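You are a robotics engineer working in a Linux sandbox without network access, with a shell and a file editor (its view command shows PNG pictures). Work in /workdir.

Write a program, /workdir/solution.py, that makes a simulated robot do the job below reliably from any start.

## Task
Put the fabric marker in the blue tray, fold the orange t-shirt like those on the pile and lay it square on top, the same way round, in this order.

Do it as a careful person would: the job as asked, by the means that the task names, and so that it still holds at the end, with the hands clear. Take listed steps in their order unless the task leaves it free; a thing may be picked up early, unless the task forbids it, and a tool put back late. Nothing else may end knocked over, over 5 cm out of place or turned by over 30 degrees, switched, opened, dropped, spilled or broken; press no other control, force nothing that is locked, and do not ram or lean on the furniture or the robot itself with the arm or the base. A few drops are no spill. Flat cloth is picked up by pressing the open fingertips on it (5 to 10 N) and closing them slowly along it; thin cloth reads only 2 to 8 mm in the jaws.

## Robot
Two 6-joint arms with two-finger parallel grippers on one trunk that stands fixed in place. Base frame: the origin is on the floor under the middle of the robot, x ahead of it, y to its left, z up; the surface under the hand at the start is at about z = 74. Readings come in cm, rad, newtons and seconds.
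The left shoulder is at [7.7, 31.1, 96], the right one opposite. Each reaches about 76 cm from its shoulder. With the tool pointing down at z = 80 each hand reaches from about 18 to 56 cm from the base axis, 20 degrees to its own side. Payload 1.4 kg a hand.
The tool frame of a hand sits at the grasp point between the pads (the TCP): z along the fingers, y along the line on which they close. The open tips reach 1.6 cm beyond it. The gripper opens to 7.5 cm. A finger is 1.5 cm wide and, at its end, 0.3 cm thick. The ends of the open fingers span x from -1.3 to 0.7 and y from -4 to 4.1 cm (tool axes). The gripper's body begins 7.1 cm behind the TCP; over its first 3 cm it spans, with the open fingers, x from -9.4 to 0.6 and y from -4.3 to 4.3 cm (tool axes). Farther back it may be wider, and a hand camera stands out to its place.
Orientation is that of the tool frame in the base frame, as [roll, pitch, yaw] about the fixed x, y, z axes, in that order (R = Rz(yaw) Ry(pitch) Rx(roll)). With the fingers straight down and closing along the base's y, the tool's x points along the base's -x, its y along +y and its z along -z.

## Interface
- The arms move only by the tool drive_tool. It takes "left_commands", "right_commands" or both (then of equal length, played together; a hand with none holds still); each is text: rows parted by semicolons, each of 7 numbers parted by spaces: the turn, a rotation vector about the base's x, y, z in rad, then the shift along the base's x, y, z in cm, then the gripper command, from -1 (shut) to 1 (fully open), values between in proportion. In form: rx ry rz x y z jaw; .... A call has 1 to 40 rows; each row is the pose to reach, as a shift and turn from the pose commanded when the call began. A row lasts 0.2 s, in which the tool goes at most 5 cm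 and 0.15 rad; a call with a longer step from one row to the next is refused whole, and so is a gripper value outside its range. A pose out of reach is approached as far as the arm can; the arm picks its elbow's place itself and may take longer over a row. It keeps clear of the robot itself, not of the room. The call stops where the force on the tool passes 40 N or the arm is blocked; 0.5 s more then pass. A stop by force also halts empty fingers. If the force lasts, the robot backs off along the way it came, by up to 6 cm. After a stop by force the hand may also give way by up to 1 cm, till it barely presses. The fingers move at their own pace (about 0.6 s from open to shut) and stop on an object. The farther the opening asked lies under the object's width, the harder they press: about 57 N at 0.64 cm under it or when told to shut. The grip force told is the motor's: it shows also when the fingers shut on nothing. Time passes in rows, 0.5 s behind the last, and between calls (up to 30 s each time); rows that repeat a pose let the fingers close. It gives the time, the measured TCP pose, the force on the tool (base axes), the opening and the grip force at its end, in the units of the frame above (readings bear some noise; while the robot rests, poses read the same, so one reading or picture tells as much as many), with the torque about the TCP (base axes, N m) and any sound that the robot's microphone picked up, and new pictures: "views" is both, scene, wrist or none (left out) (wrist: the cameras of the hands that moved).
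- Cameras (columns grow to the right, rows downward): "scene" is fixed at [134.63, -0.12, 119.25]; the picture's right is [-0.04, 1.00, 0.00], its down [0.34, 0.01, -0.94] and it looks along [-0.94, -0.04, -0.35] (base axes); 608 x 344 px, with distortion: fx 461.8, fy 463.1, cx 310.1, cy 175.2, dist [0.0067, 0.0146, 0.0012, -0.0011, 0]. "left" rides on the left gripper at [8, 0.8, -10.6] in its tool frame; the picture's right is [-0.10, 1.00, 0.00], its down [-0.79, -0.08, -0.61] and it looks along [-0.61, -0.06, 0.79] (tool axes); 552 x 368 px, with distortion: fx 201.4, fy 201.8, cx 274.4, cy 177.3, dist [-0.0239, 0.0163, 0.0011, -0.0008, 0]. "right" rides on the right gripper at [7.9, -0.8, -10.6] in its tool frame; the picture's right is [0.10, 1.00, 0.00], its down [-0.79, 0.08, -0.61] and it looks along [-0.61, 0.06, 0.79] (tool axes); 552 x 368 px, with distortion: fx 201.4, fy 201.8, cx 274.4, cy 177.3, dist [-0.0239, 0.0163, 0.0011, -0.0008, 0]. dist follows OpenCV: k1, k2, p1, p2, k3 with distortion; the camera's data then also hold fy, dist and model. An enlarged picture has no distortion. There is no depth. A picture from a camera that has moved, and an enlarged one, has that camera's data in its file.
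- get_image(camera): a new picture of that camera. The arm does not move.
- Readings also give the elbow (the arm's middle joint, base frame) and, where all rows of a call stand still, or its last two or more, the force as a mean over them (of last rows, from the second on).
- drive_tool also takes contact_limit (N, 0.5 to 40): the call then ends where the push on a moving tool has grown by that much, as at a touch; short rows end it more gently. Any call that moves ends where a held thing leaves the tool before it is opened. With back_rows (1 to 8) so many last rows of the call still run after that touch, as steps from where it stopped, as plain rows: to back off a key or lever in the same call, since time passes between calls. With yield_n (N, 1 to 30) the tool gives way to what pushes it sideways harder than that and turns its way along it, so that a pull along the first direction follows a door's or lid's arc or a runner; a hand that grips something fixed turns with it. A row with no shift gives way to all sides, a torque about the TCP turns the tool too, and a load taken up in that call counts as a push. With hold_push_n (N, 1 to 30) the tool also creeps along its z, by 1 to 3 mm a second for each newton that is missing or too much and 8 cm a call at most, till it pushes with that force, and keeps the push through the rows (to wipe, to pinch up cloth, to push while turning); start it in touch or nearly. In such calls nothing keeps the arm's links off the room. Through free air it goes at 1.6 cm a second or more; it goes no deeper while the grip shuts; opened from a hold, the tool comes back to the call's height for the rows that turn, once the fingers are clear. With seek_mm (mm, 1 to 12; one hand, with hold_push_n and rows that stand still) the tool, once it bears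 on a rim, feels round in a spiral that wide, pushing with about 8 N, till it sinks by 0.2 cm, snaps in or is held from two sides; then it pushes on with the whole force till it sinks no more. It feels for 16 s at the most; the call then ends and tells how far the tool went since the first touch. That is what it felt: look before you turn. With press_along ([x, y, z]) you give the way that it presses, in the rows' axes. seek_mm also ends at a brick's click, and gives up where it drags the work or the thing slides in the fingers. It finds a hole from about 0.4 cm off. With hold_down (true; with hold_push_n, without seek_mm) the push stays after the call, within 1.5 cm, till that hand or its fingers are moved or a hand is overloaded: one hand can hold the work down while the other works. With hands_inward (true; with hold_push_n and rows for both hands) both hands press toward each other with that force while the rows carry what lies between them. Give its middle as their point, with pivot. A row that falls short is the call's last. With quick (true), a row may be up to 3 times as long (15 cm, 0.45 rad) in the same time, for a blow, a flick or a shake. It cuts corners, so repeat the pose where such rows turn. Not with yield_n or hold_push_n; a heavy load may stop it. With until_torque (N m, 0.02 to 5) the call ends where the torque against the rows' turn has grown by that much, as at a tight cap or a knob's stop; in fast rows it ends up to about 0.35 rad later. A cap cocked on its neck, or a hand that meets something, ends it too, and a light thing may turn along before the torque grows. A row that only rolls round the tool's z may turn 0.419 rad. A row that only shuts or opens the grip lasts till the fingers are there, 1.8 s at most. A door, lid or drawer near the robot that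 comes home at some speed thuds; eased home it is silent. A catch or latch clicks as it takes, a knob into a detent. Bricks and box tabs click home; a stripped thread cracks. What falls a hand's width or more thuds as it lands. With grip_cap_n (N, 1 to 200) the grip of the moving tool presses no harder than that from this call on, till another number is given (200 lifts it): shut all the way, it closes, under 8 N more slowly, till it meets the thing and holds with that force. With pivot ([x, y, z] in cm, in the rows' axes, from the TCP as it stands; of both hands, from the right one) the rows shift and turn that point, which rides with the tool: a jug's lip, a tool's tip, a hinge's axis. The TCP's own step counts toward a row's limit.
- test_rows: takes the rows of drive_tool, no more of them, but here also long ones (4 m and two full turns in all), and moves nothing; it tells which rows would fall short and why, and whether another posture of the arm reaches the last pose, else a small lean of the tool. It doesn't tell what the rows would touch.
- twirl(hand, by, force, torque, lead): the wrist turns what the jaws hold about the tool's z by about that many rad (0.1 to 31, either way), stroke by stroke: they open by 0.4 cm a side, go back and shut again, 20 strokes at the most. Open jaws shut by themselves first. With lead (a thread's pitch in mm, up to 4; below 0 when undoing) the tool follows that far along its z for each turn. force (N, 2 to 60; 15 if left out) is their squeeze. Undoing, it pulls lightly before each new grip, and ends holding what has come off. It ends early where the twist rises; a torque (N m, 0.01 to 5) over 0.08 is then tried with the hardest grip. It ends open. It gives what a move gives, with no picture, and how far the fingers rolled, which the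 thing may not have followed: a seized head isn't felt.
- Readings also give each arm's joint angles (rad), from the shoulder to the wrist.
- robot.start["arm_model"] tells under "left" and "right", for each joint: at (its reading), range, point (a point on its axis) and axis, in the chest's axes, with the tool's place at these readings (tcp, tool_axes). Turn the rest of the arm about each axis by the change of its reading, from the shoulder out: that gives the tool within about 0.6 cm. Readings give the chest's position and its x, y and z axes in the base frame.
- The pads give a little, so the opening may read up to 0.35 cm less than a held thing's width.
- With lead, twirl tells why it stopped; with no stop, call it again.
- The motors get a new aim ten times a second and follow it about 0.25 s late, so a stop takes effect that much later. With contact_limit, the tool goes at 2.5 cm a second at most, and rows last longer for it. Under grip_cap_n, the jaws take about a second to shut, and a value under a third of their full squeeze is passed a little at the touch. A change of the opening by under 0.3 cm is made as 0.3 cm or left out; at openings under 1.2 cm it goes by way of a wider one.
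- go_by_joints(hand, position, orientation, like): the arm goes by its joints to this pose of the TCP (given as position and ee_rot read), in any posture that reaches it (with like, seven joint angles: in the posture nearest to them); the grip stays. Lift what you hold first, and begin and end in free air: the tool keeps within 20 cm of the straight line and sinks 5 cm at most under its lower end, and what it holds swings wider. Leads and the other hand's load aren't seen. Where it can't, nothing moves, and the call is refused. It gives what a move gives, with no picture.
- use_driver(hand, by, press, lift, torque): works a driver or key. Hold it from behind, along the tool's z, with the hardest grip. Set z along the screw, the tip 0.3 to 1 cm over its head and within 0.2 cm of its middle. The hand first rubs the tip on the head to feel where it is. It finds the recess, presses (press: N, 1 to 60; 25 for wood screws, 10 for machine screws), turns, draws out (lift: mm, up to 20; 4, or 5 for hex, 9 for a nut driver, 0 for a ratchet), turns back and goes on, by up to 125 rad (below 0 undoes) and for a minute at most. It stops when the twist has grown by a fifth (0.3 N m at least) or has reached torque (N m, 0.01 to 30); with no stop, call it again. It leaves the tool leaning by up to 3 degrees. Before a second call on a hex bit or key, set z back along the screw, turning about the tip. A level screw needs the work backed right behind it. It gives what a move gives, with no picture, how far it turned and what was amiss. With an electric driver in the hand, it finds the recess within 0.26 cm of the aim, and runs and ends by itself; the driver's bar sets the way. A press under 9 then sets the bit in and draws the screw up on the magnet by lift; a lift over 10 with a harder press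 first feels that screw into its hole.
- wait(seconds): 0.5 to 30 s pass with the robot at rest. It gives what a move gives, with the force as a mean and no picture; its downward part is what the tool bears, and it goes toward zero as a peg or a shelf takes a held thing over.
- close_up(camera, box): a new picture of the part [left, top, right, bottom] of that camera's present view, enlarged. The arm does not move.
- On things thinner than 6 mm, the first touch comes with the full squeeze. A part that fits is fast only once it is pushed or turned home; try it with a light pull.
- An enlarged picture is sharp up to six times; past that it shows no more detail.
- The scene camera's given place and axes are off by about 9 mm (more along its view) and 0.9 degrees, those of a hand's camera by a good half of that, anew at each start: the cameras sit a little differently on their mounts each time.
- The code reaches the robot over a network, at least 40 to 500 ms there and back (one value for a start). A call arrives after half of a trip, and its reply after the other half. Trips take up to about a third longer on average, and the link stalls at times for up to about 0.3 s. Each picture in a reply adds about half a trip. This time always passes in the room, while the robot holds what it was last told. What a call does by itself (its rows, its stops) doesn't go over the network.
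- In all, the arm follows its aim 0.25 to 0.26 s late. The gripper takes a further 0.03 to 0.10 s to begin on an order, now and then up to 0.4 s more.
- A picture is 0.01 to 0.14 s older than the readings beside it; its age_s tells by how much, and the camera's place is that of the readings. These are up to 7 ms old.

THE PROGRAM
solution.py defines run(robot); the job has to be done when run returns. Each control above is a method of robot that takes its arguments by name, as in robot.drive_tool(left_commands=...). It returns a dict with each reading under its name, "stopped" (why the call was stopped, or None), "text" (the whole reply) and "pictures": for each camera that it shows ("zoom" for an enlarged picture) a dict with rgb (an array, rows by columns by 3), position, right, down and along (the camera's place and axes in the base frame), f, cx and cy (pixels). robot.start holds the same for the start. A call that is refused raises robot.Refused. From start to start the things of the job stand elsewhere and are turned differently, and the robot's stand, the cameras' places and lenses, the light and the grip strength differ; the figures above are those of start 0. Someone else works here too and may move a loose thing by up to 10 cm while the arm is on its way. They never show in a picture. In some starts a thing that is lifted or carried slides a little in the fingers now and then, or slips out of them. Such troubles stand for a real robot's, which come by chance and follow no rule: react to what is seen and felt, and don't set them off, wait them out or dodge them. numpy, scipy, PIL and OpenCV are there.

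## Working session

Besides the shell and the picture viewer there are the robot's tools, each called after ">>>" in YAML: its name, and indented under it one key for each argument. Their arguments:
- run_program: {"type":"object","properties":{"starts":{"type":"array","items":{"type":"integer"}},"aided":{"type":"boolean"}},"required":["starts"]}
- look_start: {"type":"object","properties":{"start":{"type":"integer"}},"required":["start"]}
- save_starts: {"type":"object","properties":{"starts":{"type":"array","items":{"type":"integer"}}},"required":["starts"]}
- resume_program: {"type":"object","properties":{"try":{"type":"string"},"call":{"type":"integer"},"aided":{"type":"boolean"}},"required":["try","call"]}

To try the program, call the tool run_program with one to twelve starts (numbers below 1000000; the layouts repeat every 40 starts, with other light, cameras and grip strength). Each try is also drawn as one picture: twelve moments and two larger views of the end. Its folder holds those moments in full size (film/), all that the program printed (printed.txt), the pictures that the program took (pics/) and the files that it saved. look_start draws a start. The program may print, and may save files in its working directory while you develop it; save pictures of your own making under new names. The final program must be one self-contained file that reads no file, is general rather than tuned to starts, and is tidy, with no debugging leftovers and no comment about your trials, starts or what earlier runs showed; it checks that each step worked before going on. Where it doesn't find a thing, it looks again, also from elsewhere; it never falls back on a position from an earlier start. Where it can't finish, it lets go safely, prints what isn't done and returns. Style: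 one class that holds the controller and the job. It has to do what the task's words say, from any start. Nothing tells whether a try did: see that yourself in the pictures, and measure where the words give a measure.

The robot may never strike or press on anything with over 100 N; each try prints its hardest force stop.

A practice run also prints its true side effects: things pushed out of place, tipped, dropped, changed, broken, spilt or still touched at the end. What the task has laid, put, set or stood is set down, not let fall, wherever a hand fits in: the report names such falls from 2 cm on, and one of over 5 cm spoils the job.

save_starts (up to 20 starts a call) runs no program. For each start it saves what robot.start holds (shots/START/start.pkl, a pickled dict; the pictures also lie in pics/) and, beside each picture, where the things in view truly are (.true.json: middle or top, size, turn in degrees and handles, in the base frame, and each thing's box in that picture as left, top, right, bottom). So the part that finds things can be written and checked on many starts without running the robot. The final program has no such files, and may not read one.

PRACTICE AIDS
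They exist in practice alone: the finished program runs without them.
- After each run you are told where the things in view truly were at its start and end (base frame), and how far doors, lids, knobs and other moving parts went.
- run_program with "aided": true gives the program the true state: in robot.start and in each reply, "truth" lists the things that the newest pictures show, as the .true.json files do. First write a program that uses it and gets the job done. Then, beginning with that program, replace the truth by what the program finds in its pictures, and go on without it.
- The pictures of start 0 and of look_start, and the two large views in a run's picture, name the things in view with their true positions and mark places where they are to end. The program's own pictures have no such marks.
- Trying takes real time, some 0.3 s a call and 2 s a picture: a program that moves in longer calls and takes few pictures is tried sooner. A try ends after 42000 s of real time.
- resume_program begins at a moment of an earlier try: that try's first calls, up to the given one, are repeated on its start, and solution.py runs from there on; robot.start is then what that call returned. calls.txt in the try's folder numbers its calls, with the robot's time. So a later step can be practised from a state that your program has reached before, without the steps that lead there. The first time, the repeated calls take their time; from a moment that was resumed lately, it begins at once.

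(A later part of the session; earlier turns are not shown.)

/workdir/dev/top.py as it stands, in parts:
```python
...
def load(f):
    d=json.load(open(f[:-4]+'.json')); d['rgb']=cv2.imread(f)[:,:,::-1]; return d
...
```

View /workdir/pics/a.png

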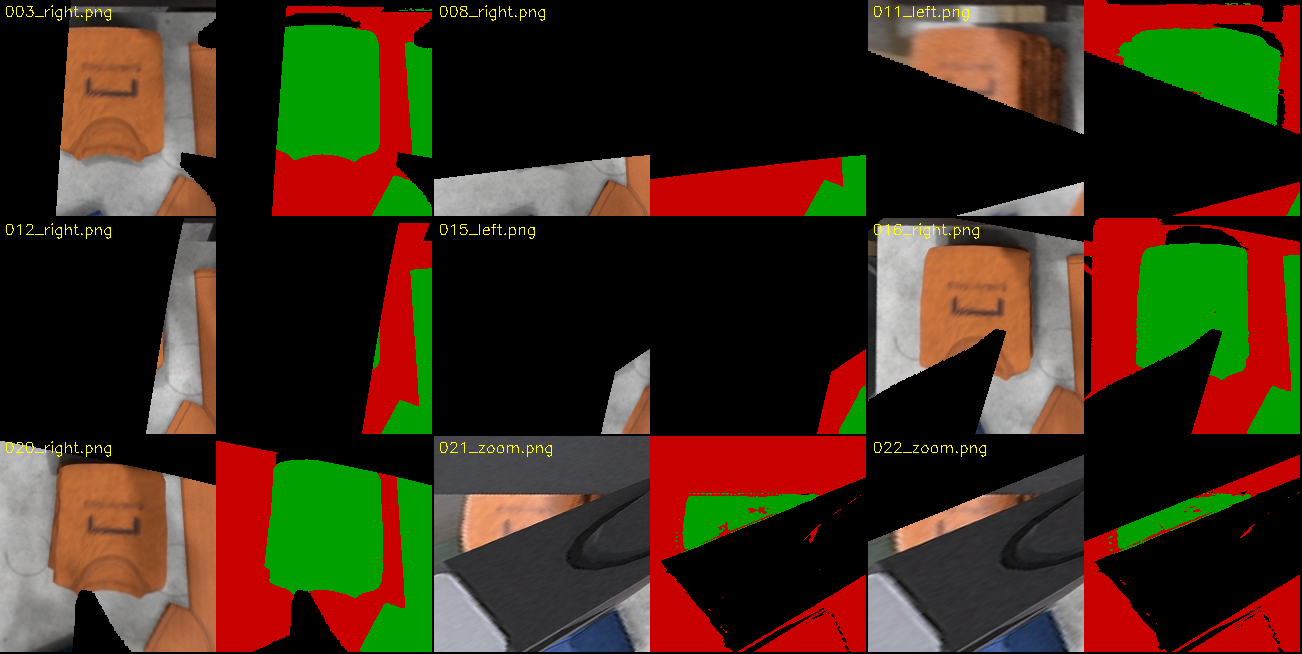

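```bash
cd /workdir/dev; export OMP_NUM_THREADS=1 OPENBLAS_NUM_THREADS=1; cat strips.py; python3 strips.py 053; grep -h '> pile' ../runs/0[345]*/out.txt | sed -E "s/.*'length': ([0-9.]+), 'width': ([0-9.]+).*/\1 \2/" | python3 -c "
import sys,numpy as np
a=np.loadtxt(sys.stdin); print(len(a),np.percentile(a,[0,5,50,95,100],axis=0).T)"
```

```text
from judge import *
def one(d):
    j,V=replay(d); i=max(i for i in range(3,len(V)-1) if [v['camera'] for v in V[i-3:i+2]]==['right','left','right','scene','right']); F=V[i-2:i+1]
    s=j.find_strip(F); t=S.unit(s['angle']); n=S.unit(s['angle']+np.pi/2); sc=8
    A,B=np.meshgrid(np.arange(-3,47,1/sc),np.arange(-13,13,1/sc),indexing='ij'); tint=j.blend(F[:2],s['hem']+A[...,None]*t+B[...,None]*n+S.UP*.4)[0]
    im=np.ascontiguousarray(np.clip(tint*170,0,255).astype(np.uint8))
    for y in(-8.7,8.7): cv2.line(im,(int((13+y)*sc),0),(int((13+y)*sc),400),(0,255,0),1)
    cv2.putText(im,os.path.basename(d)[9:],(4,16),0,.5,(255,0,255),1)
    z=F[2]['rgb']; z=cv2.resize(z,(int(z.shape[1]*200/z.shape[0]),200),interpolation=cv2.INTER_AREA)
    e=np.array([[s['v'][abs(s['u']-u)<.5].min(),s['v'][abs(s['u']-u)<.5].max()] for u in (1.5,5,10,15,21,28,35,40)])
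    return os.path.basename(d)+' w%.1f R'%s['width']+str(e[:,0].round(1))+' L'+str(e[:,1].round(1)),im
if __name__=='__main__':
    from multiprocessing import Pool
    cv2.setNumThreads(1)
    R=Pool(2).map(one,sorted(sum([glob.glob('/workdir/runs/'+a+'*') for a in sys.argv[1:]],[]),key=lambda s:int(s.split('start')[1])),1)
    print('\n'.join(r[0] for r in R)); show([r[1] for r in R],6)
053_start160 w17.3 R[-7.6 -7.7 -8.1 -8.5 -8.6 -8.6 -8.1 -7.9] L[9.6 8.6 8.1 8.1 8.6 8.5 8.5 7.5]
053_start162 w17.4 R[-8.5 -8.4 -8.2 -8.5 -8.8 -8.6 -8.3 -8.5] L[8.7 8.5 8.1 8.7 8.7 8.7 8.3 7.2]
053_start163 w17.5 R[-7.8 -5.5 -8.3 -8.6 -8.7 -8.6 -8.1 -5.8] L[8.7 8.4 8.5 8.6 8.6 8.5 8.8 8. ]
053_start164 w17.7 R[-7.6 -7.7 -8.6 -9.  -8.8 -8.6 -8.1 -7.6] L[10.3  9.2  8.6  8.1  8.7  8.8  8.5  8.2]
053_start165 w17.9 R[-8.5 -8.6 -8.7 -8.8 -8.8 -8.7 -8.6 -7.9] L[9.5 9.  8.4 8.2 8.8 8.8 8.4 7.8]
053_start166 w16.9 R[-7.6 -7.7 -8.1 -8.5 -8.6 -8.1 -7.9 -7.5] L[8.7 8.6 8.  8.1 8.2 8.2 8.3 7.2]
053_start167 w17.4 R[-8.3 -8.5 -8.7 -8.9 -8.5 -8.4 -7.9 -7.4] L[10.1  9.4  8.8  7.8  7.5  8.4  8.2  8. ]
053_start169 w19.0 R[-6.7 -7.7 -9.2 -9.7 -9.5 -9.  -8.4 -7.2] L[10.8 10.1  9.   8.8  9.4  9.2  9.   8. ]
053_start175 w16.6 R[-8.5 -8.2 -8.1 -8.1 -8.1 -8.2 -7.9 -7.9] L[8.6 8.6 8.2 8.  8.  7.9 8.3 7.9]
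053_start176 w17.8 R[-8.4 -8.6 -8.7 -8.8 -8.9 -8.5 -8.2 -8.2] L[9.6 8.9 8.3 8.2 8.8 8.8 8.2 7.9]
053_start177 w16.8 R[-7.8 -7.9 -7.9 -8.2 -8.5 -8.3 -8.  -7.3] L[8.8 8.3 7.7 7.7 8.3 8.2 8.3 7.7]
053_start191 w17.3 R[-7.7 -7.8 -8.2 -8.4 -8.6 -8.4 -8.3 -8.5] L[8.9 8.3 7.7 7.7 8.4 8.6 8.5 7.6]
56 [[20.73   21.2475 21.67   21.8675 22.9   ]
 [17.77   17.83   18.09   18.5    18.52  ]]
```

View /workdir/pics/a.png

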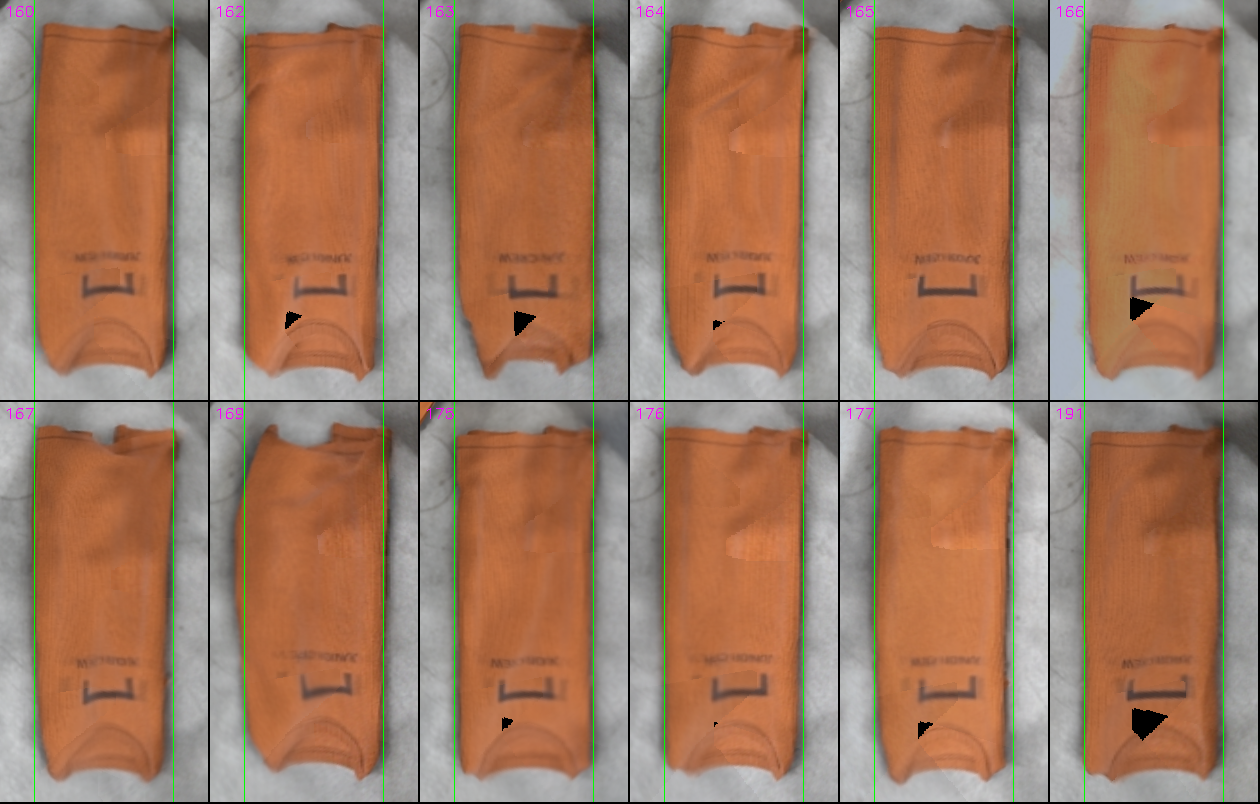

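```bash
cd /workdir; for s in 169 163 160; do echo $s; awk '{d=$2-p; p=$2; printf "%s:%s %.1f | ", $1, substr($4,1,5), d}' runs/053_start$s/calls.txt | fold -w 220; echo; done; ls runs/053_start169/film; ls -d runs/*start209 runs/*start49 runs/*start89 runs/*start9 2>/dev/null; grep -E 'press|pinch|fold_sides|edges|grip_fold' runs/0*_start209/out.txt | cut -c1-220 | tail -22
```

```text
169
1:drive 4.3 | 2:get_i 0.2 | 3:get_i 0.2 | 4:drive 4.7 | 5:get_i 0.2 | 6:get_i 0.3 | 7:drive 4.4 | 8:get_i 0.1 | 9:get_i 0.3 | 10:drive 5.1 | 11:get_i 0.1 | 12:get_i 0.2 | 13:drive 3.9 | 14:get_i 0.1 | 15:get_i 0.3 | 16:c
lose 0.2 | 17:close 0.3 | 18:drive 14.8 | 19:get_i 0.2 | 20:drive 1.5 | 21:drive 2.5 | 22:drive 1.2 | 23:drive 1.5 | 24:drive 5.0 | 25:drive 2.5 | 26:drive 2.0 | 27:drive 2.1 | 28:get_i 0.2 | 29:drive 4.7 | 30:close 0.2 
| 31:close 0.2 | 32:drive 6.5 | 33:get_i 0.2 | 34:drive 1.7 | 35:drive 2.5 | 36:drive 1.5 | 37:drive 1.4 | 38:drive 8.7 | 39:close 0.2 | 40:drive 2.6 | 41:drive 1.9 | 42:drive 1.9 | 43:get_i 0.1 | 44:drive 5.0 | 45:close
 0.1 | 46:close 0.2 | 47:drive 6.4 | 48:get_i 0.1 | 49:get_i 0.6 | 50:test_ 0.6 | 51:test_ 0.1 | 52:test_ 0.2 | 53:drive 2.9 | 54:drive 0.9 | 55:drive 9.0 | 56:drive 1.7 | 57:drive 1.4 | 58:drive 0.9 | 59:drive 9.5 | 60:
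drive 1.8 | 61:drive 1.7 | 62:drive 6.2 | 63:drive 5.9 | 64:drive 2.1 | 65:drive 5.4 | 66:drive 2.1 | 67:drive 1.9 | 68:drive 4.6 | 69:get_i 0.1 | 70:drive 7.5 | 71:get_i 0.1 | 72:get_i 0.6 | 73:close 0.5 | 74:drive 4.4 
| 75:drive 1.4 | 76:drive 9.7 | 77:drive 1.9 | 78:drive 3.4 | 79:drive 5.0 | 80:drive 4.6 | 81:drive 2.5 | 82:drive 1.9 | 83:drive 6.3 | 84:drive 2.9 | 85:get_i 0.2 | 86:drive 6.2 | 87:get_i 0.1 | 88:drive 4.3 | 89:close
 0.2 | 
163
1:drive 4.4 | 2:get_i 0.4 | 3:get_i 0.5 | 4:drive 5.0 | 5:get_i 0.3 | 6:get_i 0.6 | 7:drive 4.7 | 8:get_i 0.3 | 9:get_i 0.6 | 10:drive 5.3 | 11:get_i 0.4 | 12:get_i 0.5 | 13:drive 4.1 | 14:get_i 0.3 | 15:get_i 0.5 | 16:c
lose 0.6 | 17:close 0.5 | 18:drive 14.2 | 19:get_i 0.4 | 20:drive 1.7 | 21:drive 2.6 | 22:drive 1.5 | 23:drive 1.7 | 24:drive 4.7 | 25:drive 2.7 | 26:drive 2.3 | 27:drive 2.0 | 28:get_i 0.4 | 29:drive 4.6 | 30:close 0.4 
| 31:close 0.6 | 32:drive 7.1 | 33:get_i 0.4 | 34:drive 2.3 | 35:drive 2.7 | 36:drive 1.7 | 37:drive 1.6 | 38:drive 8.0 | 39:close 0.4 | 40:drive 2.9 | 41:drive 2.4 | 42:drive 2.1 | 43:get_i 0.3 | 44:drive 5.2 | 45:close
 0.3 | 46:close 0.5 | 47:drive 6.4 | 48:get_i 0.4 | 49:get_i 0.8 | 50:test_ 0.9 | 51:test_ 0.3 | 52:test_ 0.4 | 53:drive 3.1 | 54:drive 1.1 | 55:drive 15.0 | 56:drive 1.9 | 57:drive 2.1 | 58:drive 1.1 | 59:drive 10.0 | 6
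0:drive 1.9 | 61:drive 1.7 | 62:drive 6.4 | 63:drive 5.7 | 64:drive 2.1 | 65:drive 5.6 | 66:drive 2.2 | 67:drive 2.1 | 68:drive 4.7 | 69:get_i 0.4 | 70:drive 7.8 | 71:get_i 0.3 | 72:get_i 0.8 | 73:close 0.8 | 74:drive 4.
5 | 75:drive 1.6 | 76:drive 6.1 | 77:drive 1.9 | 78:drive 3.3 | 79:drive 5.2 | 80:drive 4.6 | 81:drive 2.7 | 82:drive 2.1 | 83:drive 6.6 | 84:drive 3.1 | 85:get_i 0.4 | 86:drive 6.6 | 87:get_i 0.4 | 88:drive 4.8 | 89:clo
se 0.4 | 90:drive 3.4 | 91:get_i 0.4 | 92:drive 4.6 | 
160
1:drive 4.3 | 2:get_i 0.0 | 3:get_i 0.1 | 4:drive 4.5 | 5:get_i 0.1 | 6:get_i 0.1 | 7:drive 4.3 | 8:get_i 0.0 | 9:get_i 0.1 | 10:drive 5.0 | 11:get_i 0.0 | 12:get_i 0.1 | 13:drive 3.7 | 14:get_i 0.0 | 15:get_i 0.1 | 16:c
lose 0.1 | 17:close 0.1 | 18:drive 15.3 | 19:get_i 0.1 | 20:drive 1.4 | 21:drive 2.4 | 22:drive 1.4 | 23:drive 1.4 | 24:drive 4.6 | 25:drive 2.4 | 26:drive 2.0 | 27:drive 1.8 | 28:get_i 0.1 | 29:drive 4.6 | 30:close 0.0 
| 31:close 0.1 | 32:drive 6.7 | 33:get_i 0.1 | 34:drive 1.5 | 35:drive 2.4 | 36:drive 1.4 | 37:drive 1.4 | 38:drive 8.1 | 39:close 0.0 | 40:drive 2.6 | 41:drive 2.0 | 42:drive 1.8 | 43:get_i 0.0 | 44:drive 5.0 | 45:close
 0.0 | 46:close 0.1 | 47:drive 6.0 | 48:get_i 0.0 | 49:get_i 0.4 | 50:test_ 0.5 | 51:test_ 0.0 | 52:test_ 0.1 | 53:drive 2.8 | 54:drive 0.8 | 55:drive 4.3 | 56:drive 1.8 | 57:drive 1.4 | 58:drive 6.2 | 59:drive 5.4 | 60:
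drive 2.0 | 61:drive 5.5 | 62:drive 1.8 | 63:drive 1.9 | 64:drive 4.4 | 65:get_i 0.1 | 66:drive 7.4 | 67:get_i 0.1 | 68:get_i 0.4 | 69:close 0.5 | 70:drive 4.1 | 71:drive 1.6 | 72:drive 9.2 | 73:drive 1.5 | 74:drive 3.3 
| 75:drive 5.1 | 76:drive 4.5 | 77:drive 2.7 | 78:drive 1.8 | 79:drive 6.1 | 80:drive 2.8 | 81:get_i 0.1 | 82:drive 6.0 | 83:get_i 0.0 | 84:drive 4.2 | 85:close 0.1 | 
00_0s.png
01_14s.png
02_40s.png
03_52s.png
04_63s.png
05_86s.png
06_98s.png
07_132s.png
08_150s.png
09_172s.png
10_214s.png
11_228s.png
runs/012_start9
runs/014_start49
runs/015_start9
runs/016_start9
runs/022_start9
runs/027_start89
runs/037_start89
runs/039_start209
grip_fold_line:1192 t=93.1 real=330 | l [59.6 9.8 82.2] d[-0.4 0.1 -1.2] a1 w3.16 Fz-0 | r [24.7 -4. 83. ] d[-0.4 -0.3 -0.1] a0 w3.76 Fz0
grip_fold_line:1205 t=96.4 real=342 | l [60. 9.6 76.5] d[-0. -0.1 0.1] a0 w3.16 Fz1 | r [21.2 7. 77.1] d[-0.2 0. 0.1] a0 w3.76 Fz0
pinch:1152 t=97.3 real=344 | l [60. 9.6 76.5] d[-0. -0.1 0.1] a0 w3.16 Fz0 | r [21.2 7.1 77.2] d[-0.1 0.1 0.1] a0 w3.76 Fz1
press:1146 t=107.1 real=793 | l [59.8 9.8 74. ] d[-0.2 0.1 -0. ] a1 w0.36 Fz11 | r [21.6 7.4 74.8] d[0.2 0.4 0.1] a1 w0.28 Fz12
pinch:1159 t=108.7 real=878 | l [59.8 9.8 74.9] d[-0.2 0.1 -0.1] a0 w0.36 Fz-0 | r [21.4 7.4 75.6] d[ 0.1 0.3 -0. ] a1 w0.28 Fz-0
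grip_fold_line:1211 t=110.4 real=940 | l [59.7 10. 78.3] d[-0.3 0.2 -0.8] a1 w0.36 Fz-2 | r [21.7 4.4 78.7] d[ 0.2 -0.1 -0.5] a0 w0.28 Fz-0
fold_sides:1238 t=114.3 real=1071 | l [ 52.3 23.4 108. ] d[-0.3 -0.4 -0.4] a13 w0.36 Fz-3 | r [ 22.2 -2.1 106.6] d[ 0.5 0.2 -0.2] a35 w0.28 Fz-1
fold_sides:1240 t=117.4 real=1172 | l [65.7 7.5 90.4] d[-0.3 -0.3 0.1] a24 w0.36 Fz-2 | r [ 35.6 -17.8 88.7] d[ 0.5 0.4 -0. ] a7 w0.24 Fz-0
fold_sides:1241 t=120.7 real=1286 | l [53.2 22.2 74.9] d[-0.4 -0.3 -0.4] a1 w0.36 Fz0 | r [24.3 -4.1 75.4] d[0.6 0.7 0.1] a2 w0.24 Fz1
  > edges [(2, -8.9, 9.3), (10, -8.4, 8.6), (21, -8.8, 8.6), (30, -8.5, 8.6), (38, -8.2, 8.5)]
pinch:1152 t=138.9 real=1405 | l [39.2 7.4 76.9] d[-0.1 0. 0. ] a0 w5.08 Fz0 | r [47.7 -1.1 77.1] d[0.2 0.2 0.2] a0 w5.16 Fz0
press:1146 t=148.6 real=1949 | l [39. 7.5 74.4] d[-0.2 0.1 -0.1] a0 w0.76 Fz9 | r [47.3 -1.3 74.7] d[-0.2 -0. 0.1] a0 w0.88 Fz12
pinch:1159 t=150.3 real=2064 | l [39.2 7.4 75.4] d[ 0. 0. -0.1] a0 w0.68 Fz-0 | r [47.2 -1.2 75.4] d[-0.3 0.1 -0.1] a0 w0.84 Fz0
```

View /workdir/runs/053_start169/film.png

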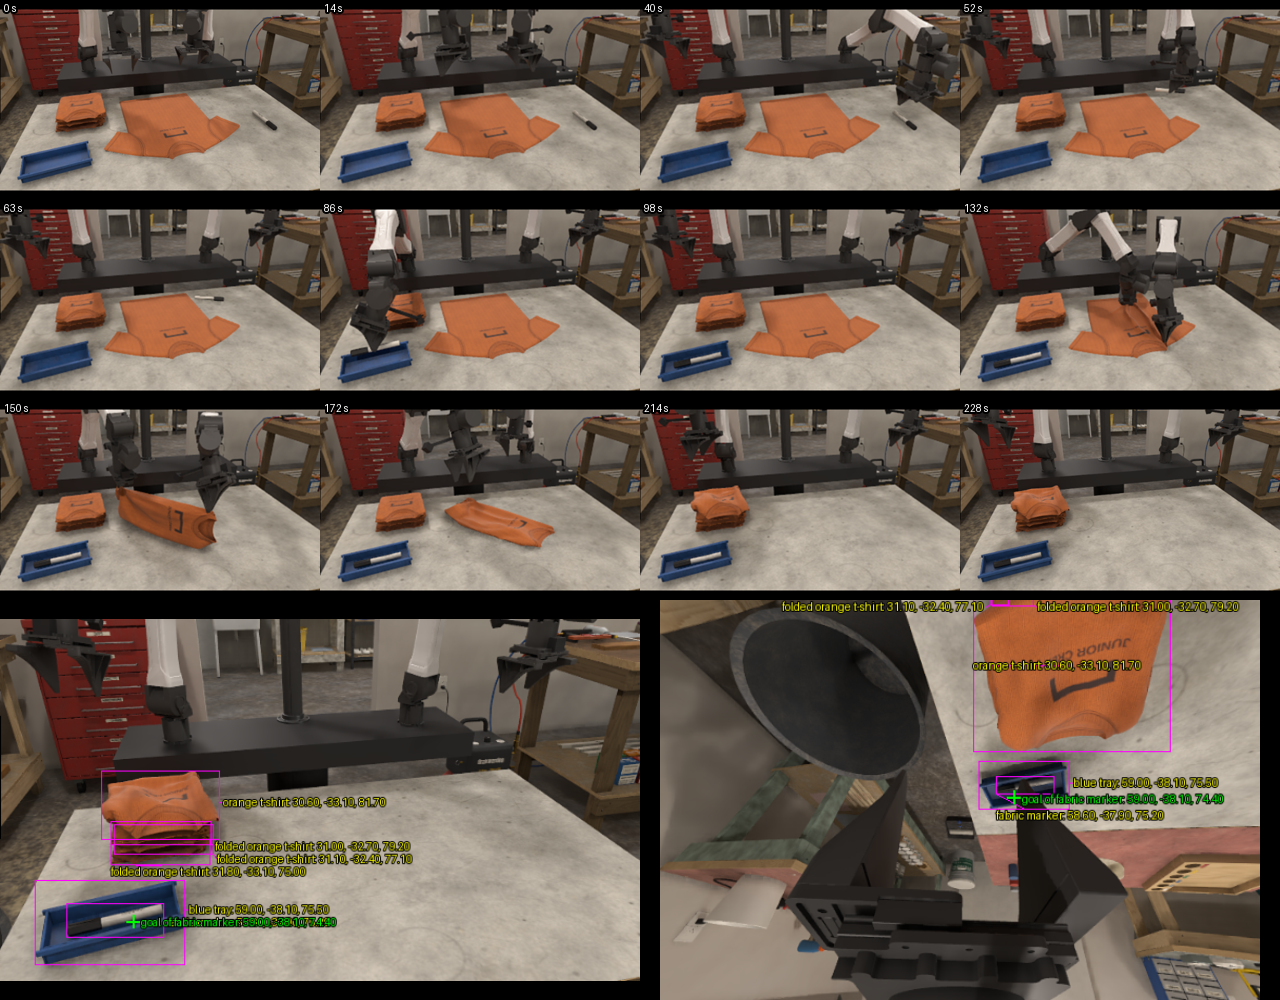

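```bash
cd /workdir; python3 - <<'E'
import cv2,json,glob,numpy as np
a=cv2.imread('runs/053_start163/pics/000_scene.png'); b=cv2.imread('runs/053_start163/pics/021_zoom.png'); print(a.shape,b.shape,json.load(open('runs/053_start163/pics/000_scene.json')))
b=cv2.resize(b,(int(b.shape[1]*a.shape[0]/b.shape[0]),a.shape[0])); cv2.imwrite('pics/a.png',np.hstack([a,b]))
import pickle
for k in range(40):
    s=pickle.load(open(f'shots/{k}/start.pkl','rb')); print(k,np.round(s['pictures']['scene']['position']).astype(int),end=' ')
E
```

```text
(344, 608, 3) (346, 608, 3) {'position': [-11.58, 68.4, 109.77], 'right': [-0.7649, -0.6442, 0.0], 'down': [-0.1835, 0.2179, -0.9585], 'along': [0.6175, -0.7332, -0.2849], 'f': 461.8, 'cx': 310.1, 'cy': 175.2, 'fy': 463.1, 'dist': [0.0067, 0.0146, 0.0012, -0.0011, 0], 'model': 'radial', 'age_s': 0.094}
0 [135   0 119] 1 [120 -44 121] 2 [123  45 118] 3 [120 -41 128] 4 [127   1 125] 5 [130   8 127] 6 [167  23 118] 7 [128   3 129] 8 [161 -37 113] 9 [130  -4 118] 10 [104  70 121] 11 [ 14 -88 108] 12 [123 -34 117] 13 [125 -25 119] 14 [127 -18 118] 15 [ 70  70 126] 16 [126 -15 124] 17 [131  26 122] 18 [123  -8 123] 19 [137  73 135] 20 [122  33 124] 21 [119 -46 109] 22 [161 -21 140] 23 [126  13 125] 24 [125 -14 129] 25 [132   3 109] 26 [125 -27 115] 27 [125 -15 120] 28 [105  62 124] 29 [122   5 127] 30 [107  56 109] 31 [128  23 116] 32 [124  -8 123] 33 [138  11 111] 34 [127   3 110] 35 [ 17 -85 126] 36 [131 -19 111] 37 [167  33 111] 38 [127 -18 126] 39 [165  11 129] 
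```

View /workdir/pics/a.png

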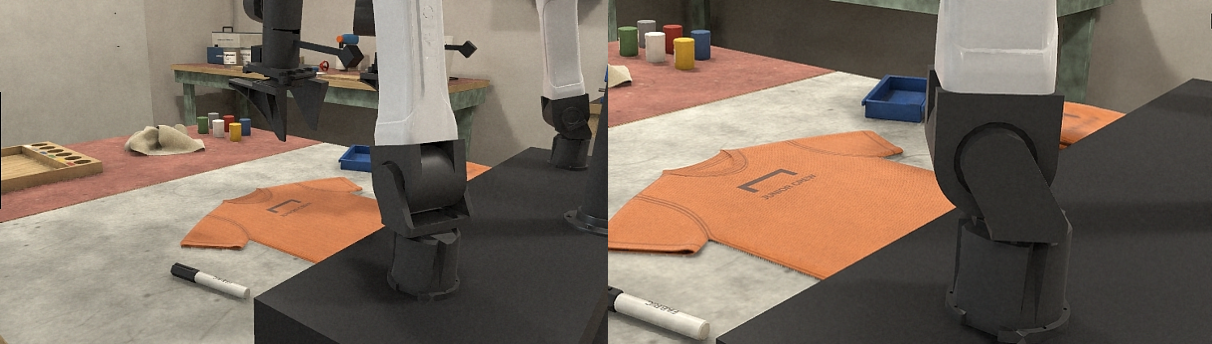

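```bash
cd /workdir; python3 - <<'E'
import pickle,glob,numpy as np
P={}
for f in glob.glob('shots/*/start.pkl'):
    k=int(f.split('/')[1]); P[k]=pickle.load(open(f,'rb'))['pictures']['scene']['position']
print(len(P))
for k in sorted(P):
    if P[k][0]<95: print(k,np.round(P[k]).astype(int),'run' if glob.glob(f'runs/*_start{k}') else '')
E
grep -h '> tray' runs/0[2345]*/out.txt | sed -E "s/.*'length': ([0-9.]+), 'width': ([0-9.]+).*/\1 \2/" | python3 -c "
import sys,numpy as np
a=np.loadtxt(sys.stdin); print(len(a),np.percentile(a,[0,1,5,50,95,100],axis=0).T)"; cd dev; sed -n 1,40p pfit2.py; python3 -c "
import numpy as np; print(np.load('body.npy').round(1))"; sed -n '/def spheres/,/return/p' lib.py
```

```text
176
11 [ 14 -88 108] run
15 [ 70  70 126] run
35 [ 17 -85 126] run
109 [ 45 -92 115] run
110 [ 87  67 125] run
112 [ 64 -92 107] run
163 [-12  68 110] run
175 [ 91  61 122] run
212 [ 56 -91 106] run
220 [-10 -74 124] run
1003 [ 89 -86 110] 
1004 [ 40 -98 113] 
1011 [ 88  60 126] 
1029 [ 25 -91 108] 
1043 [ 57 -94 123] 
1054 [ 36 -91 115] 
1055 [ 53 -95 122] 
1059 [  9 -88 106] 
359 [[18.18   18.4916 18.61   19.33   20.04   20.12  ]
 [ 8.5     8.94    9.09    9.34    9.6    10.31  ]]
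from pfit import *
P=np.array([b[2] for b in body]); R=np.array([b[3] for b in body]); W=np.array([b[4] for b in body]); SG=np.array([1 if b[1]=='left' else -1 for b in body])
x0=np.array([[8.5,0,-11,2],[5,0,-10,1.5],[0,3.6,-8.3,1.7],[-7.9,3.6,-8.3,1.7],[-4,3.6,-8.3,1.7],[-.5,.5,.5,1.5],[-1.5,1,-3,1.8],[0,1,-5,1.8],[-4.4,0,-12,3.5]],float)
def dist(x,P,R,W,SG,each=False):
    box=x[-2:]; s=x[:-2].reshape(-1,4); o=[]
    for k,(a,b,c,r) in enumerate(s):
        for m in((1,) if k<2 else (1,-1)):
            y=b*SG if k<2 else m*(b+(W/2 if k in(5,6,7) else 0*W))
            pt=P+R[:,:,0]*a+R[:,:,1]*y[:,None]+R[:,:,2]*c
            dx,dz=pt[:,0]-15.7,np.maximum(pt[:,2]-box[1],box[0]-pt[:,2])
            o.append(np.where((dx<0)&(dz<0),np.maximum(dx,dz),np.hypot(np.maximum(dx,0),np.maximum(dz,0)))-r)
    return np.array(o) if each else np.min(o,axis=0)
if __name__=='__main__':
    best=None; rng=np.random.default_rng(0); X0=np.r_[x0.ravel(),79,86]
    for t in range(25):
        f=least_squares(lambda x:np.r_[dist(x,P,R,W,SG),.1*(x-X0)],X0+rng.normal(0,.8,len(X0))*(t>0),loss='soft_l1',f_scale=.3)
        if best is None or f.cost<best.cost: best=f
    x=best.x; e=dist(x,P,R,W,SG); print(x[:-2].reshape(-1,4),x[-2:]); print(np.percentile(abs(e),[50,90,98,100]),np.bincount(dist(x,P,R,W,SG,True).argmin(0)))
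    np.save('/workdir/dev/body.npy',x)
[  8.8   1.  -12.7   1.8   5.7  -0.4  -9.6  -1.    0.1   3.4  -7.3   0.9
  -8.    3.4  -8.4   1.5  -4.1   3.1  -8.    1.3   0.4   0.3   0.6   0.8
   0.    0.3  -2.2   1.3   0.5   2.1  -4.4   0.7  -4.4  -0.  -12.    3.5
  79.4  86.1]
def spheres(h,p,R):
    q=ik(h,p,R); p=np.asarray(p,float); u=np.array([np.cos(q[0]),np.sin(q[0]),0]); Z=np.array([0,0,1.])
    B=np.array([*AXIS[h],96.]); S=B+2*u; up=np.pi/2-q[1]; E=S+26.4*(np.cos(up)*u+np.sin(up)*Z)
    fo=up-q[2]; f=np.cos(fo)*u+np.sin(fo)*Z; g=-np.sin(fo)*u+np.cos(fo)*Z; J=E+24.5*f+6*g
    W=p-R@np.array([4.4,0,16.63]); dn=(W-J)/7.4; ax=np.cross(dn,np.cross(Z,u)); ax=ax*np.sign(ax@(u*(-dn[2])+Z*(dn@u)))
    out=[]
    def cap(a,b,r,n): out.extend([*(a+(b-a)*t),r] for t in np.linspace(0,1,n))
    cap(B-Z*9,B,4.5,3); cap(S,E,4,10); cap(E,E+6*g+4*f,4,3); cap(E+6*g+4*f,J,3.3,8); cap(J,W+ax*6,3.3,4); cap(W,W+ax*7,3.2,3)
    T=lambda x,y,z:p+R@np.array([x,y,z])
    cap(W,T(-4.4,0,-9),3.3,4)
    for x in (-.9,-4.4,-7.9): cap(T(x,-3.6,-8.3),T(x,3.6,-8.3),1.7,4)
    cap(T(0,0,1),T(-2,0,-6),1.5,3); cap(T(0,0,-11),T(8.5,0,-11),.8,5); cap(T(8.5,0,-11),T(9,0,-11.5),1.8,2)
    return np.array(out)
```

```bash
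cd /workdir; python3 - <<'E'
import glob,re,os
for d in sorted(glob.glob('runs/0[345]*/out.txt')):
    L=open(d).read().split('\n'); r=d.split('/')[1]
    seq=[]
    for i,l in enumerate(L):
        if l.startswith('press:'):
            nxt=L[i+1]; w=re.findall(r'\| ([lr]) \[([^\]]*)\] d(\[[^\]]*\]) a\d+ w([\d.]+) Fz(-?\d+)',l); w2=re.findall(r' w([\d.]+)',nxt)
            seq.append(' '.join('%s%s F%s'%(h,x,f) for h,p,dd,x,f in w)+' ->'+'/'.join(w2)+(' STOP' if 'STOP' in l else ''))
        if l.startswith('fold_sides'): break
    e=[l for l in L if '> edges' in l]
    if seq and e:
        E=eval(e[0].split('edges')[1]); print(r[:3],r[9:].rjust(3),'L%2d'%(int(r[9:])%40),' || '.join(seq).ljust(62),' '.join('%.1f'%(b-a) for u,a,b in E))
E
for d in runs/035* runs/047* runs/053*; do python3 - $d <<'E'
import sys
L=[l.split() for l in open(sys.argv[1]+'/calls.txt')]; i=max(k for k,l in enumerate(L) if l[-1]=='test_rows'); n=next(k for k in range(i+1,len(L)) if L[k][-1]!='drive_tool')-i-1
j=[k for k,l in enumerate(L) if l[-1]=='close_up' and k>i][0]; m=next(k for k in range(j+1,len(L)) if L[k][-1]!='drive_tool')-j-1
print(sys.argv[1][5:8],sys.argv[1][14:],n,m,end=' | ')
E
done
```

```text
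037 106 L26 l0.31 F12 r0.40 F11 ->0.31/0.40                                16.9 15.9 17.0 16.6 16.5
037 108 L28 l0.38 F11 r0.38 F11 ->0.38/0.38                                17.4 16.3 17.0 17.0 16.4
037 111 L31 l0.36 F10 r0.32 F10 ->0.32/0.29                                18.4 16.6 17.0 16.4 16.4
037 113 L33 l0.34 F12 r0.43 F11 ->0.34/0.29                                17.0 16.5 17.0 16.5 15.7
037  89 L 9 l0.32 F11 r0.32 F11 ->0.32/0.32                                18.5 16.8 17.2 16.8 16.1
037  93 L13 l0.37 F12 r0.26 F11 ->0.37/0.26 || r0.44 F12 ->0.37/0.41       16.3 15.8 17.0 16.9 15.7
037  95 L15 l0.34 F13 r0.36 F9 ->0.32/0.36                                 16.6 16.7 18.3 19.1 19.3
037  98 L18 l0.41 F11 r0.38 F10 ->0.41/0.38                                16.8 15.9 16.8 16.7 15.9
039 200 L 0 l0.38 F12 r0.35 F11 ->0.38/0.35                                18.4 17.0 17.9 17.7 17.1
039 201 L 1 l0.36 F11 r0.27 F11 ->0.36/0.27 || r0.42 F14 ->0.36/0.40       16.7 16.1 16.3 15.6 14.7
039 202 L 2 l0.41 F12 r0.38 F13 ->0.41/0.38                                16.1 15.3 16.1 15.5 16.0
039 203 L 3 l0.33 F11 r0.26 F10 ->0.33/0.26 || r0.46 F11 ->0.33/0.43       17.0 16.7 18.7 19.6 20.3
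039 204 L 4 l0.35 F11 r0.29 F10 ->0.35/0.28                                18.2 17.1 17.5 17.1 16.7
039 205 L 5 l0.34 F11 r0.38 F12 ->0.34/0.36                                16.8 16.3 16.8 16.0 15.8
039 206 L 6 l0.36 F12 r0.36 F10 ->0.36/0.33                                18.1 15.8 16.8 16.4 16.1
039 207 L 7 l0.35 F12 r0.35 F10 ->0.34/0.34                                18.4 17.2 16.8 16.6 16.5
039 208 L 8 l0.30 F12 r0.30 F11 ->0.30/0.30                                17.8 16.2 16.7 16.1 15.6
039 209 L 9 l0.36 F11 r0.28 F12 ->0.36/0.28                                18.2 17.0 17.4 17.1 16.7
039 210 L10 l0.36 F11 r0.26 F10 ->0.34/0.26 || r0.53 F12 ->0.34/0.50       16.3 17.0 17.2 16.9 16.1
039 211 L11 l0.36 F13 r0.39 F10 ->0.34/0.36                                16.8 16.5 17.3 17.2 16.8
046 212 L12 l0.35 F11 r0.38 F11 ->0.35/0.38                                17.7 16.5 17.4 17.6 16.5
046 213 L13 l0.38 F12 r0.38 F12 ->0.38/0.38                                16.8 16.4 17.2 16.7 16.0
046 214 L14 l0.37 F11 r0.37 F11 ->0.34/0.37                                17.3 16.2 16.8 16.6 15.9
046 215 L15 l0.34 F7 r0.38 F12 ->0.34/0.38                                 17.7 17.2 17.7 17.9 17.3
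046 216 L16 l0.37 F11 r0.37 F11 ->0.37/0.37                                18.1 16.6 17.5 17.5 16.7
046 217 L17 l0.36 F11 r0.35 F10 ->0.36/0.34                                17.7 16.9 17.2 16.8 16.3
046 218 L18 l0.36 F12 r0.29 F10 ->0.36/0.29                                17.0 16.3 16.6 17.0 15.6
046 219 L19 l0.34 F12 r0.31 F12 ->0.31/0.31                                19.1 17.3 17.6 17.7 17.1
046 220 L20 l0.38 F13 r0.42 F9 ->0.36/0.40                                 17.5 17.2 17.1 16.6 15.9
046 221 L21 l0.39 F12 r0.29 F10 ->0.36/0.29                                17.0 16.8 17.7 17.4 16.6
046 222 L22 l0.34 F11 r0.38 F11 ->0.34/0.38                                18.0 17.2 18.1 17.1 15.9
046 243 L 3 l0.36 F12 r0.36 F10 ->0.33/0.36                                17.6 17.5 19.0 18.8 18.5
049 122 L 2 l0.36 F12 r0.29 F12 ->0.36/0.27 || r0.44 F12 ->0.36/0.42       17.1 15.8 16.4 16.7 16.0
049 123 L 3 l0.32 F11 r0.39 F9 ->0.32/0.37                                 17.5 17.3 18.7 19.1 19.4
049 124 L 4 l0.32 F10 r0.28 F9 ->0.32/0.28                                 17.3 16.5 17.9 17.5 16.6
049 127 L 7 l0.29 F11 r0.42 F10 ->0.29/0.38                                18.0 14.7 16.3 15.9 15.9
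049 134 L14 l0.29 F12 r0.36 F11 ->0.29/0.23 || r0.40 F13 ->0.29/0.40       20.6 17.0 17.0 16.6 16.0
049 135 L15 l0.32 F11 r0.26 F11 ->0.32/0.26 || r0.49 F12 ->0.32/0.46       17.3 17.9 18.4 18.4 18.0
049 137 L17 l0.39 F11 r0.39 F11 ->0.39/0.27 || r0.35 F12 ->0.39/0.35       16.6 16.1 16.3 16.0 14.5
049 145 L25 l0.34 F12 r0.40 F11 ->0.32/0.38                                15.9 15.9 16.5 16.3 15.6
049 146 L26 l0.36 F13 r0.30 F11 ->0.36/0.30                                18.9 18.0 17.5 17.0 16.1
049 151 L31 l0.37 F11 r0.38 F11 ->0.35/0.35                                17.9 17.5 17.9 17.4 16.7
049 155 L35 l0.38 F11 r0.44 F12 ->0.36/0.30                                19.1 16.2 16.8 16.8 15.7
049 157 L37 l0.32 F13 r0.43 F10 ->0.32/0.29                                18.2 17.5 17.7 17.3 16.4
050 122 L 2 l0.33 F11 r0.36 F12 ->0.33/0.35                                17.7 16.8 18.2 17.7 16.2
050 123 L 3 l0.30 F11 r0.41 F10 ->0.30/0.39                                17.5 16.8 18.2 18.6 17.2
050 127 L 7 l0.35 F12 r0.29 F9 ->0.32/0.29                                 18.0 16.2 17.6 17.0 16.5
050 134 L14 l0.39 F11 r0.24 F10 ->0.38/0.24 || r0.32 F14 ->0.38/0.32       18.7 17.0 17.7 17.0 16.1
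050 135 L15 l0.32 F12 r0.38 F10 ->0.32/0.23 || r0.52 F12 ->0.32/0.49       16.4 17.4 18.3 18.4 18.8
050 137 L17 l0.31 F11 r0.35 F11 ->0.31/0.35                                17.2 16.1 16.4 16.3 14.7
050 145 L25 l0.32 F12 r0.38 F10 ->0.32/0.37                                16.2 16.4 16.6 16.4 15.5
050 146 L26 l0.36 F14 r0.27 F10 ->0.36/0.27 || r0.54 F13 ->0.36/0.51       16.3 16.7 16.8 16.6 16.1
050 151 L31 l0.35 F11 r0.45 F11 ->0.35/0.29                                17.9 16.6 17.2 17.0 16.6
050 157 L37 l0.36 F13 r0.29 F11 ->0.36/0.29                                17.2 16.3 17.3 17.0 16.6
050 203 L 3 l0.33 F6 r0.40 F10 ->0.33/0.36                                 17.0 16.5 17.0 17.7 17.3
050 243 L 3 l0.40 F12 r0.36 F10 ->0.36/0.36                                18.4 17.7 19.1 18.7 19.3
035 101 10 11 | 035 104 14 11 | 035 105 10 11 | 035 106 10 11 | 035 107 10 11 | 035 108 10 11 | 035 109 10 11 | 035 110 10 11 | 035 111 10 11 | 035 112 10 11 | 035 113 10 11 | 035 114 14 11 | 047 122 11 11 | 047 123 11 11 | 047 124 11 11 | 047 127 15 11 | 047 134 11 11 | 047 135 11 11 | 047 137 11 11 | 047 145 11 11 | 047 146 15 11 | 047 151 11 11 | 047 155 15 11 | 047 157 11 11 | 053 160 12 11 | 053 162 12 11 | 053 163 16 11 | 053 164 16 11 | 053 165 12 11 | 053 166 16 11 | 053 167 12 11 | 053 169 16 11 | 053 175 12 11 | 053 176 12 11 | 053 177 12 11 | 053 191 12 11 | 
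```

```bash
cd /workdir; ls; ls runs | tail -5; wc -l src/*.py; cat src/*.py | diff - solution.py && echo same
```

```text
__pycache__
dev
out.txt
pics
runs
shots
solution.py
src
start0
053_start169
053_start175
053_start176
053_start177
053_start191
  369 src/a_base.py
  356 src/b_see.py
  237 src/c_find.py
  182 src/d_marker.py
  238 src/e_fold.py
   44 src/f_run.py
 1426 total
same
```

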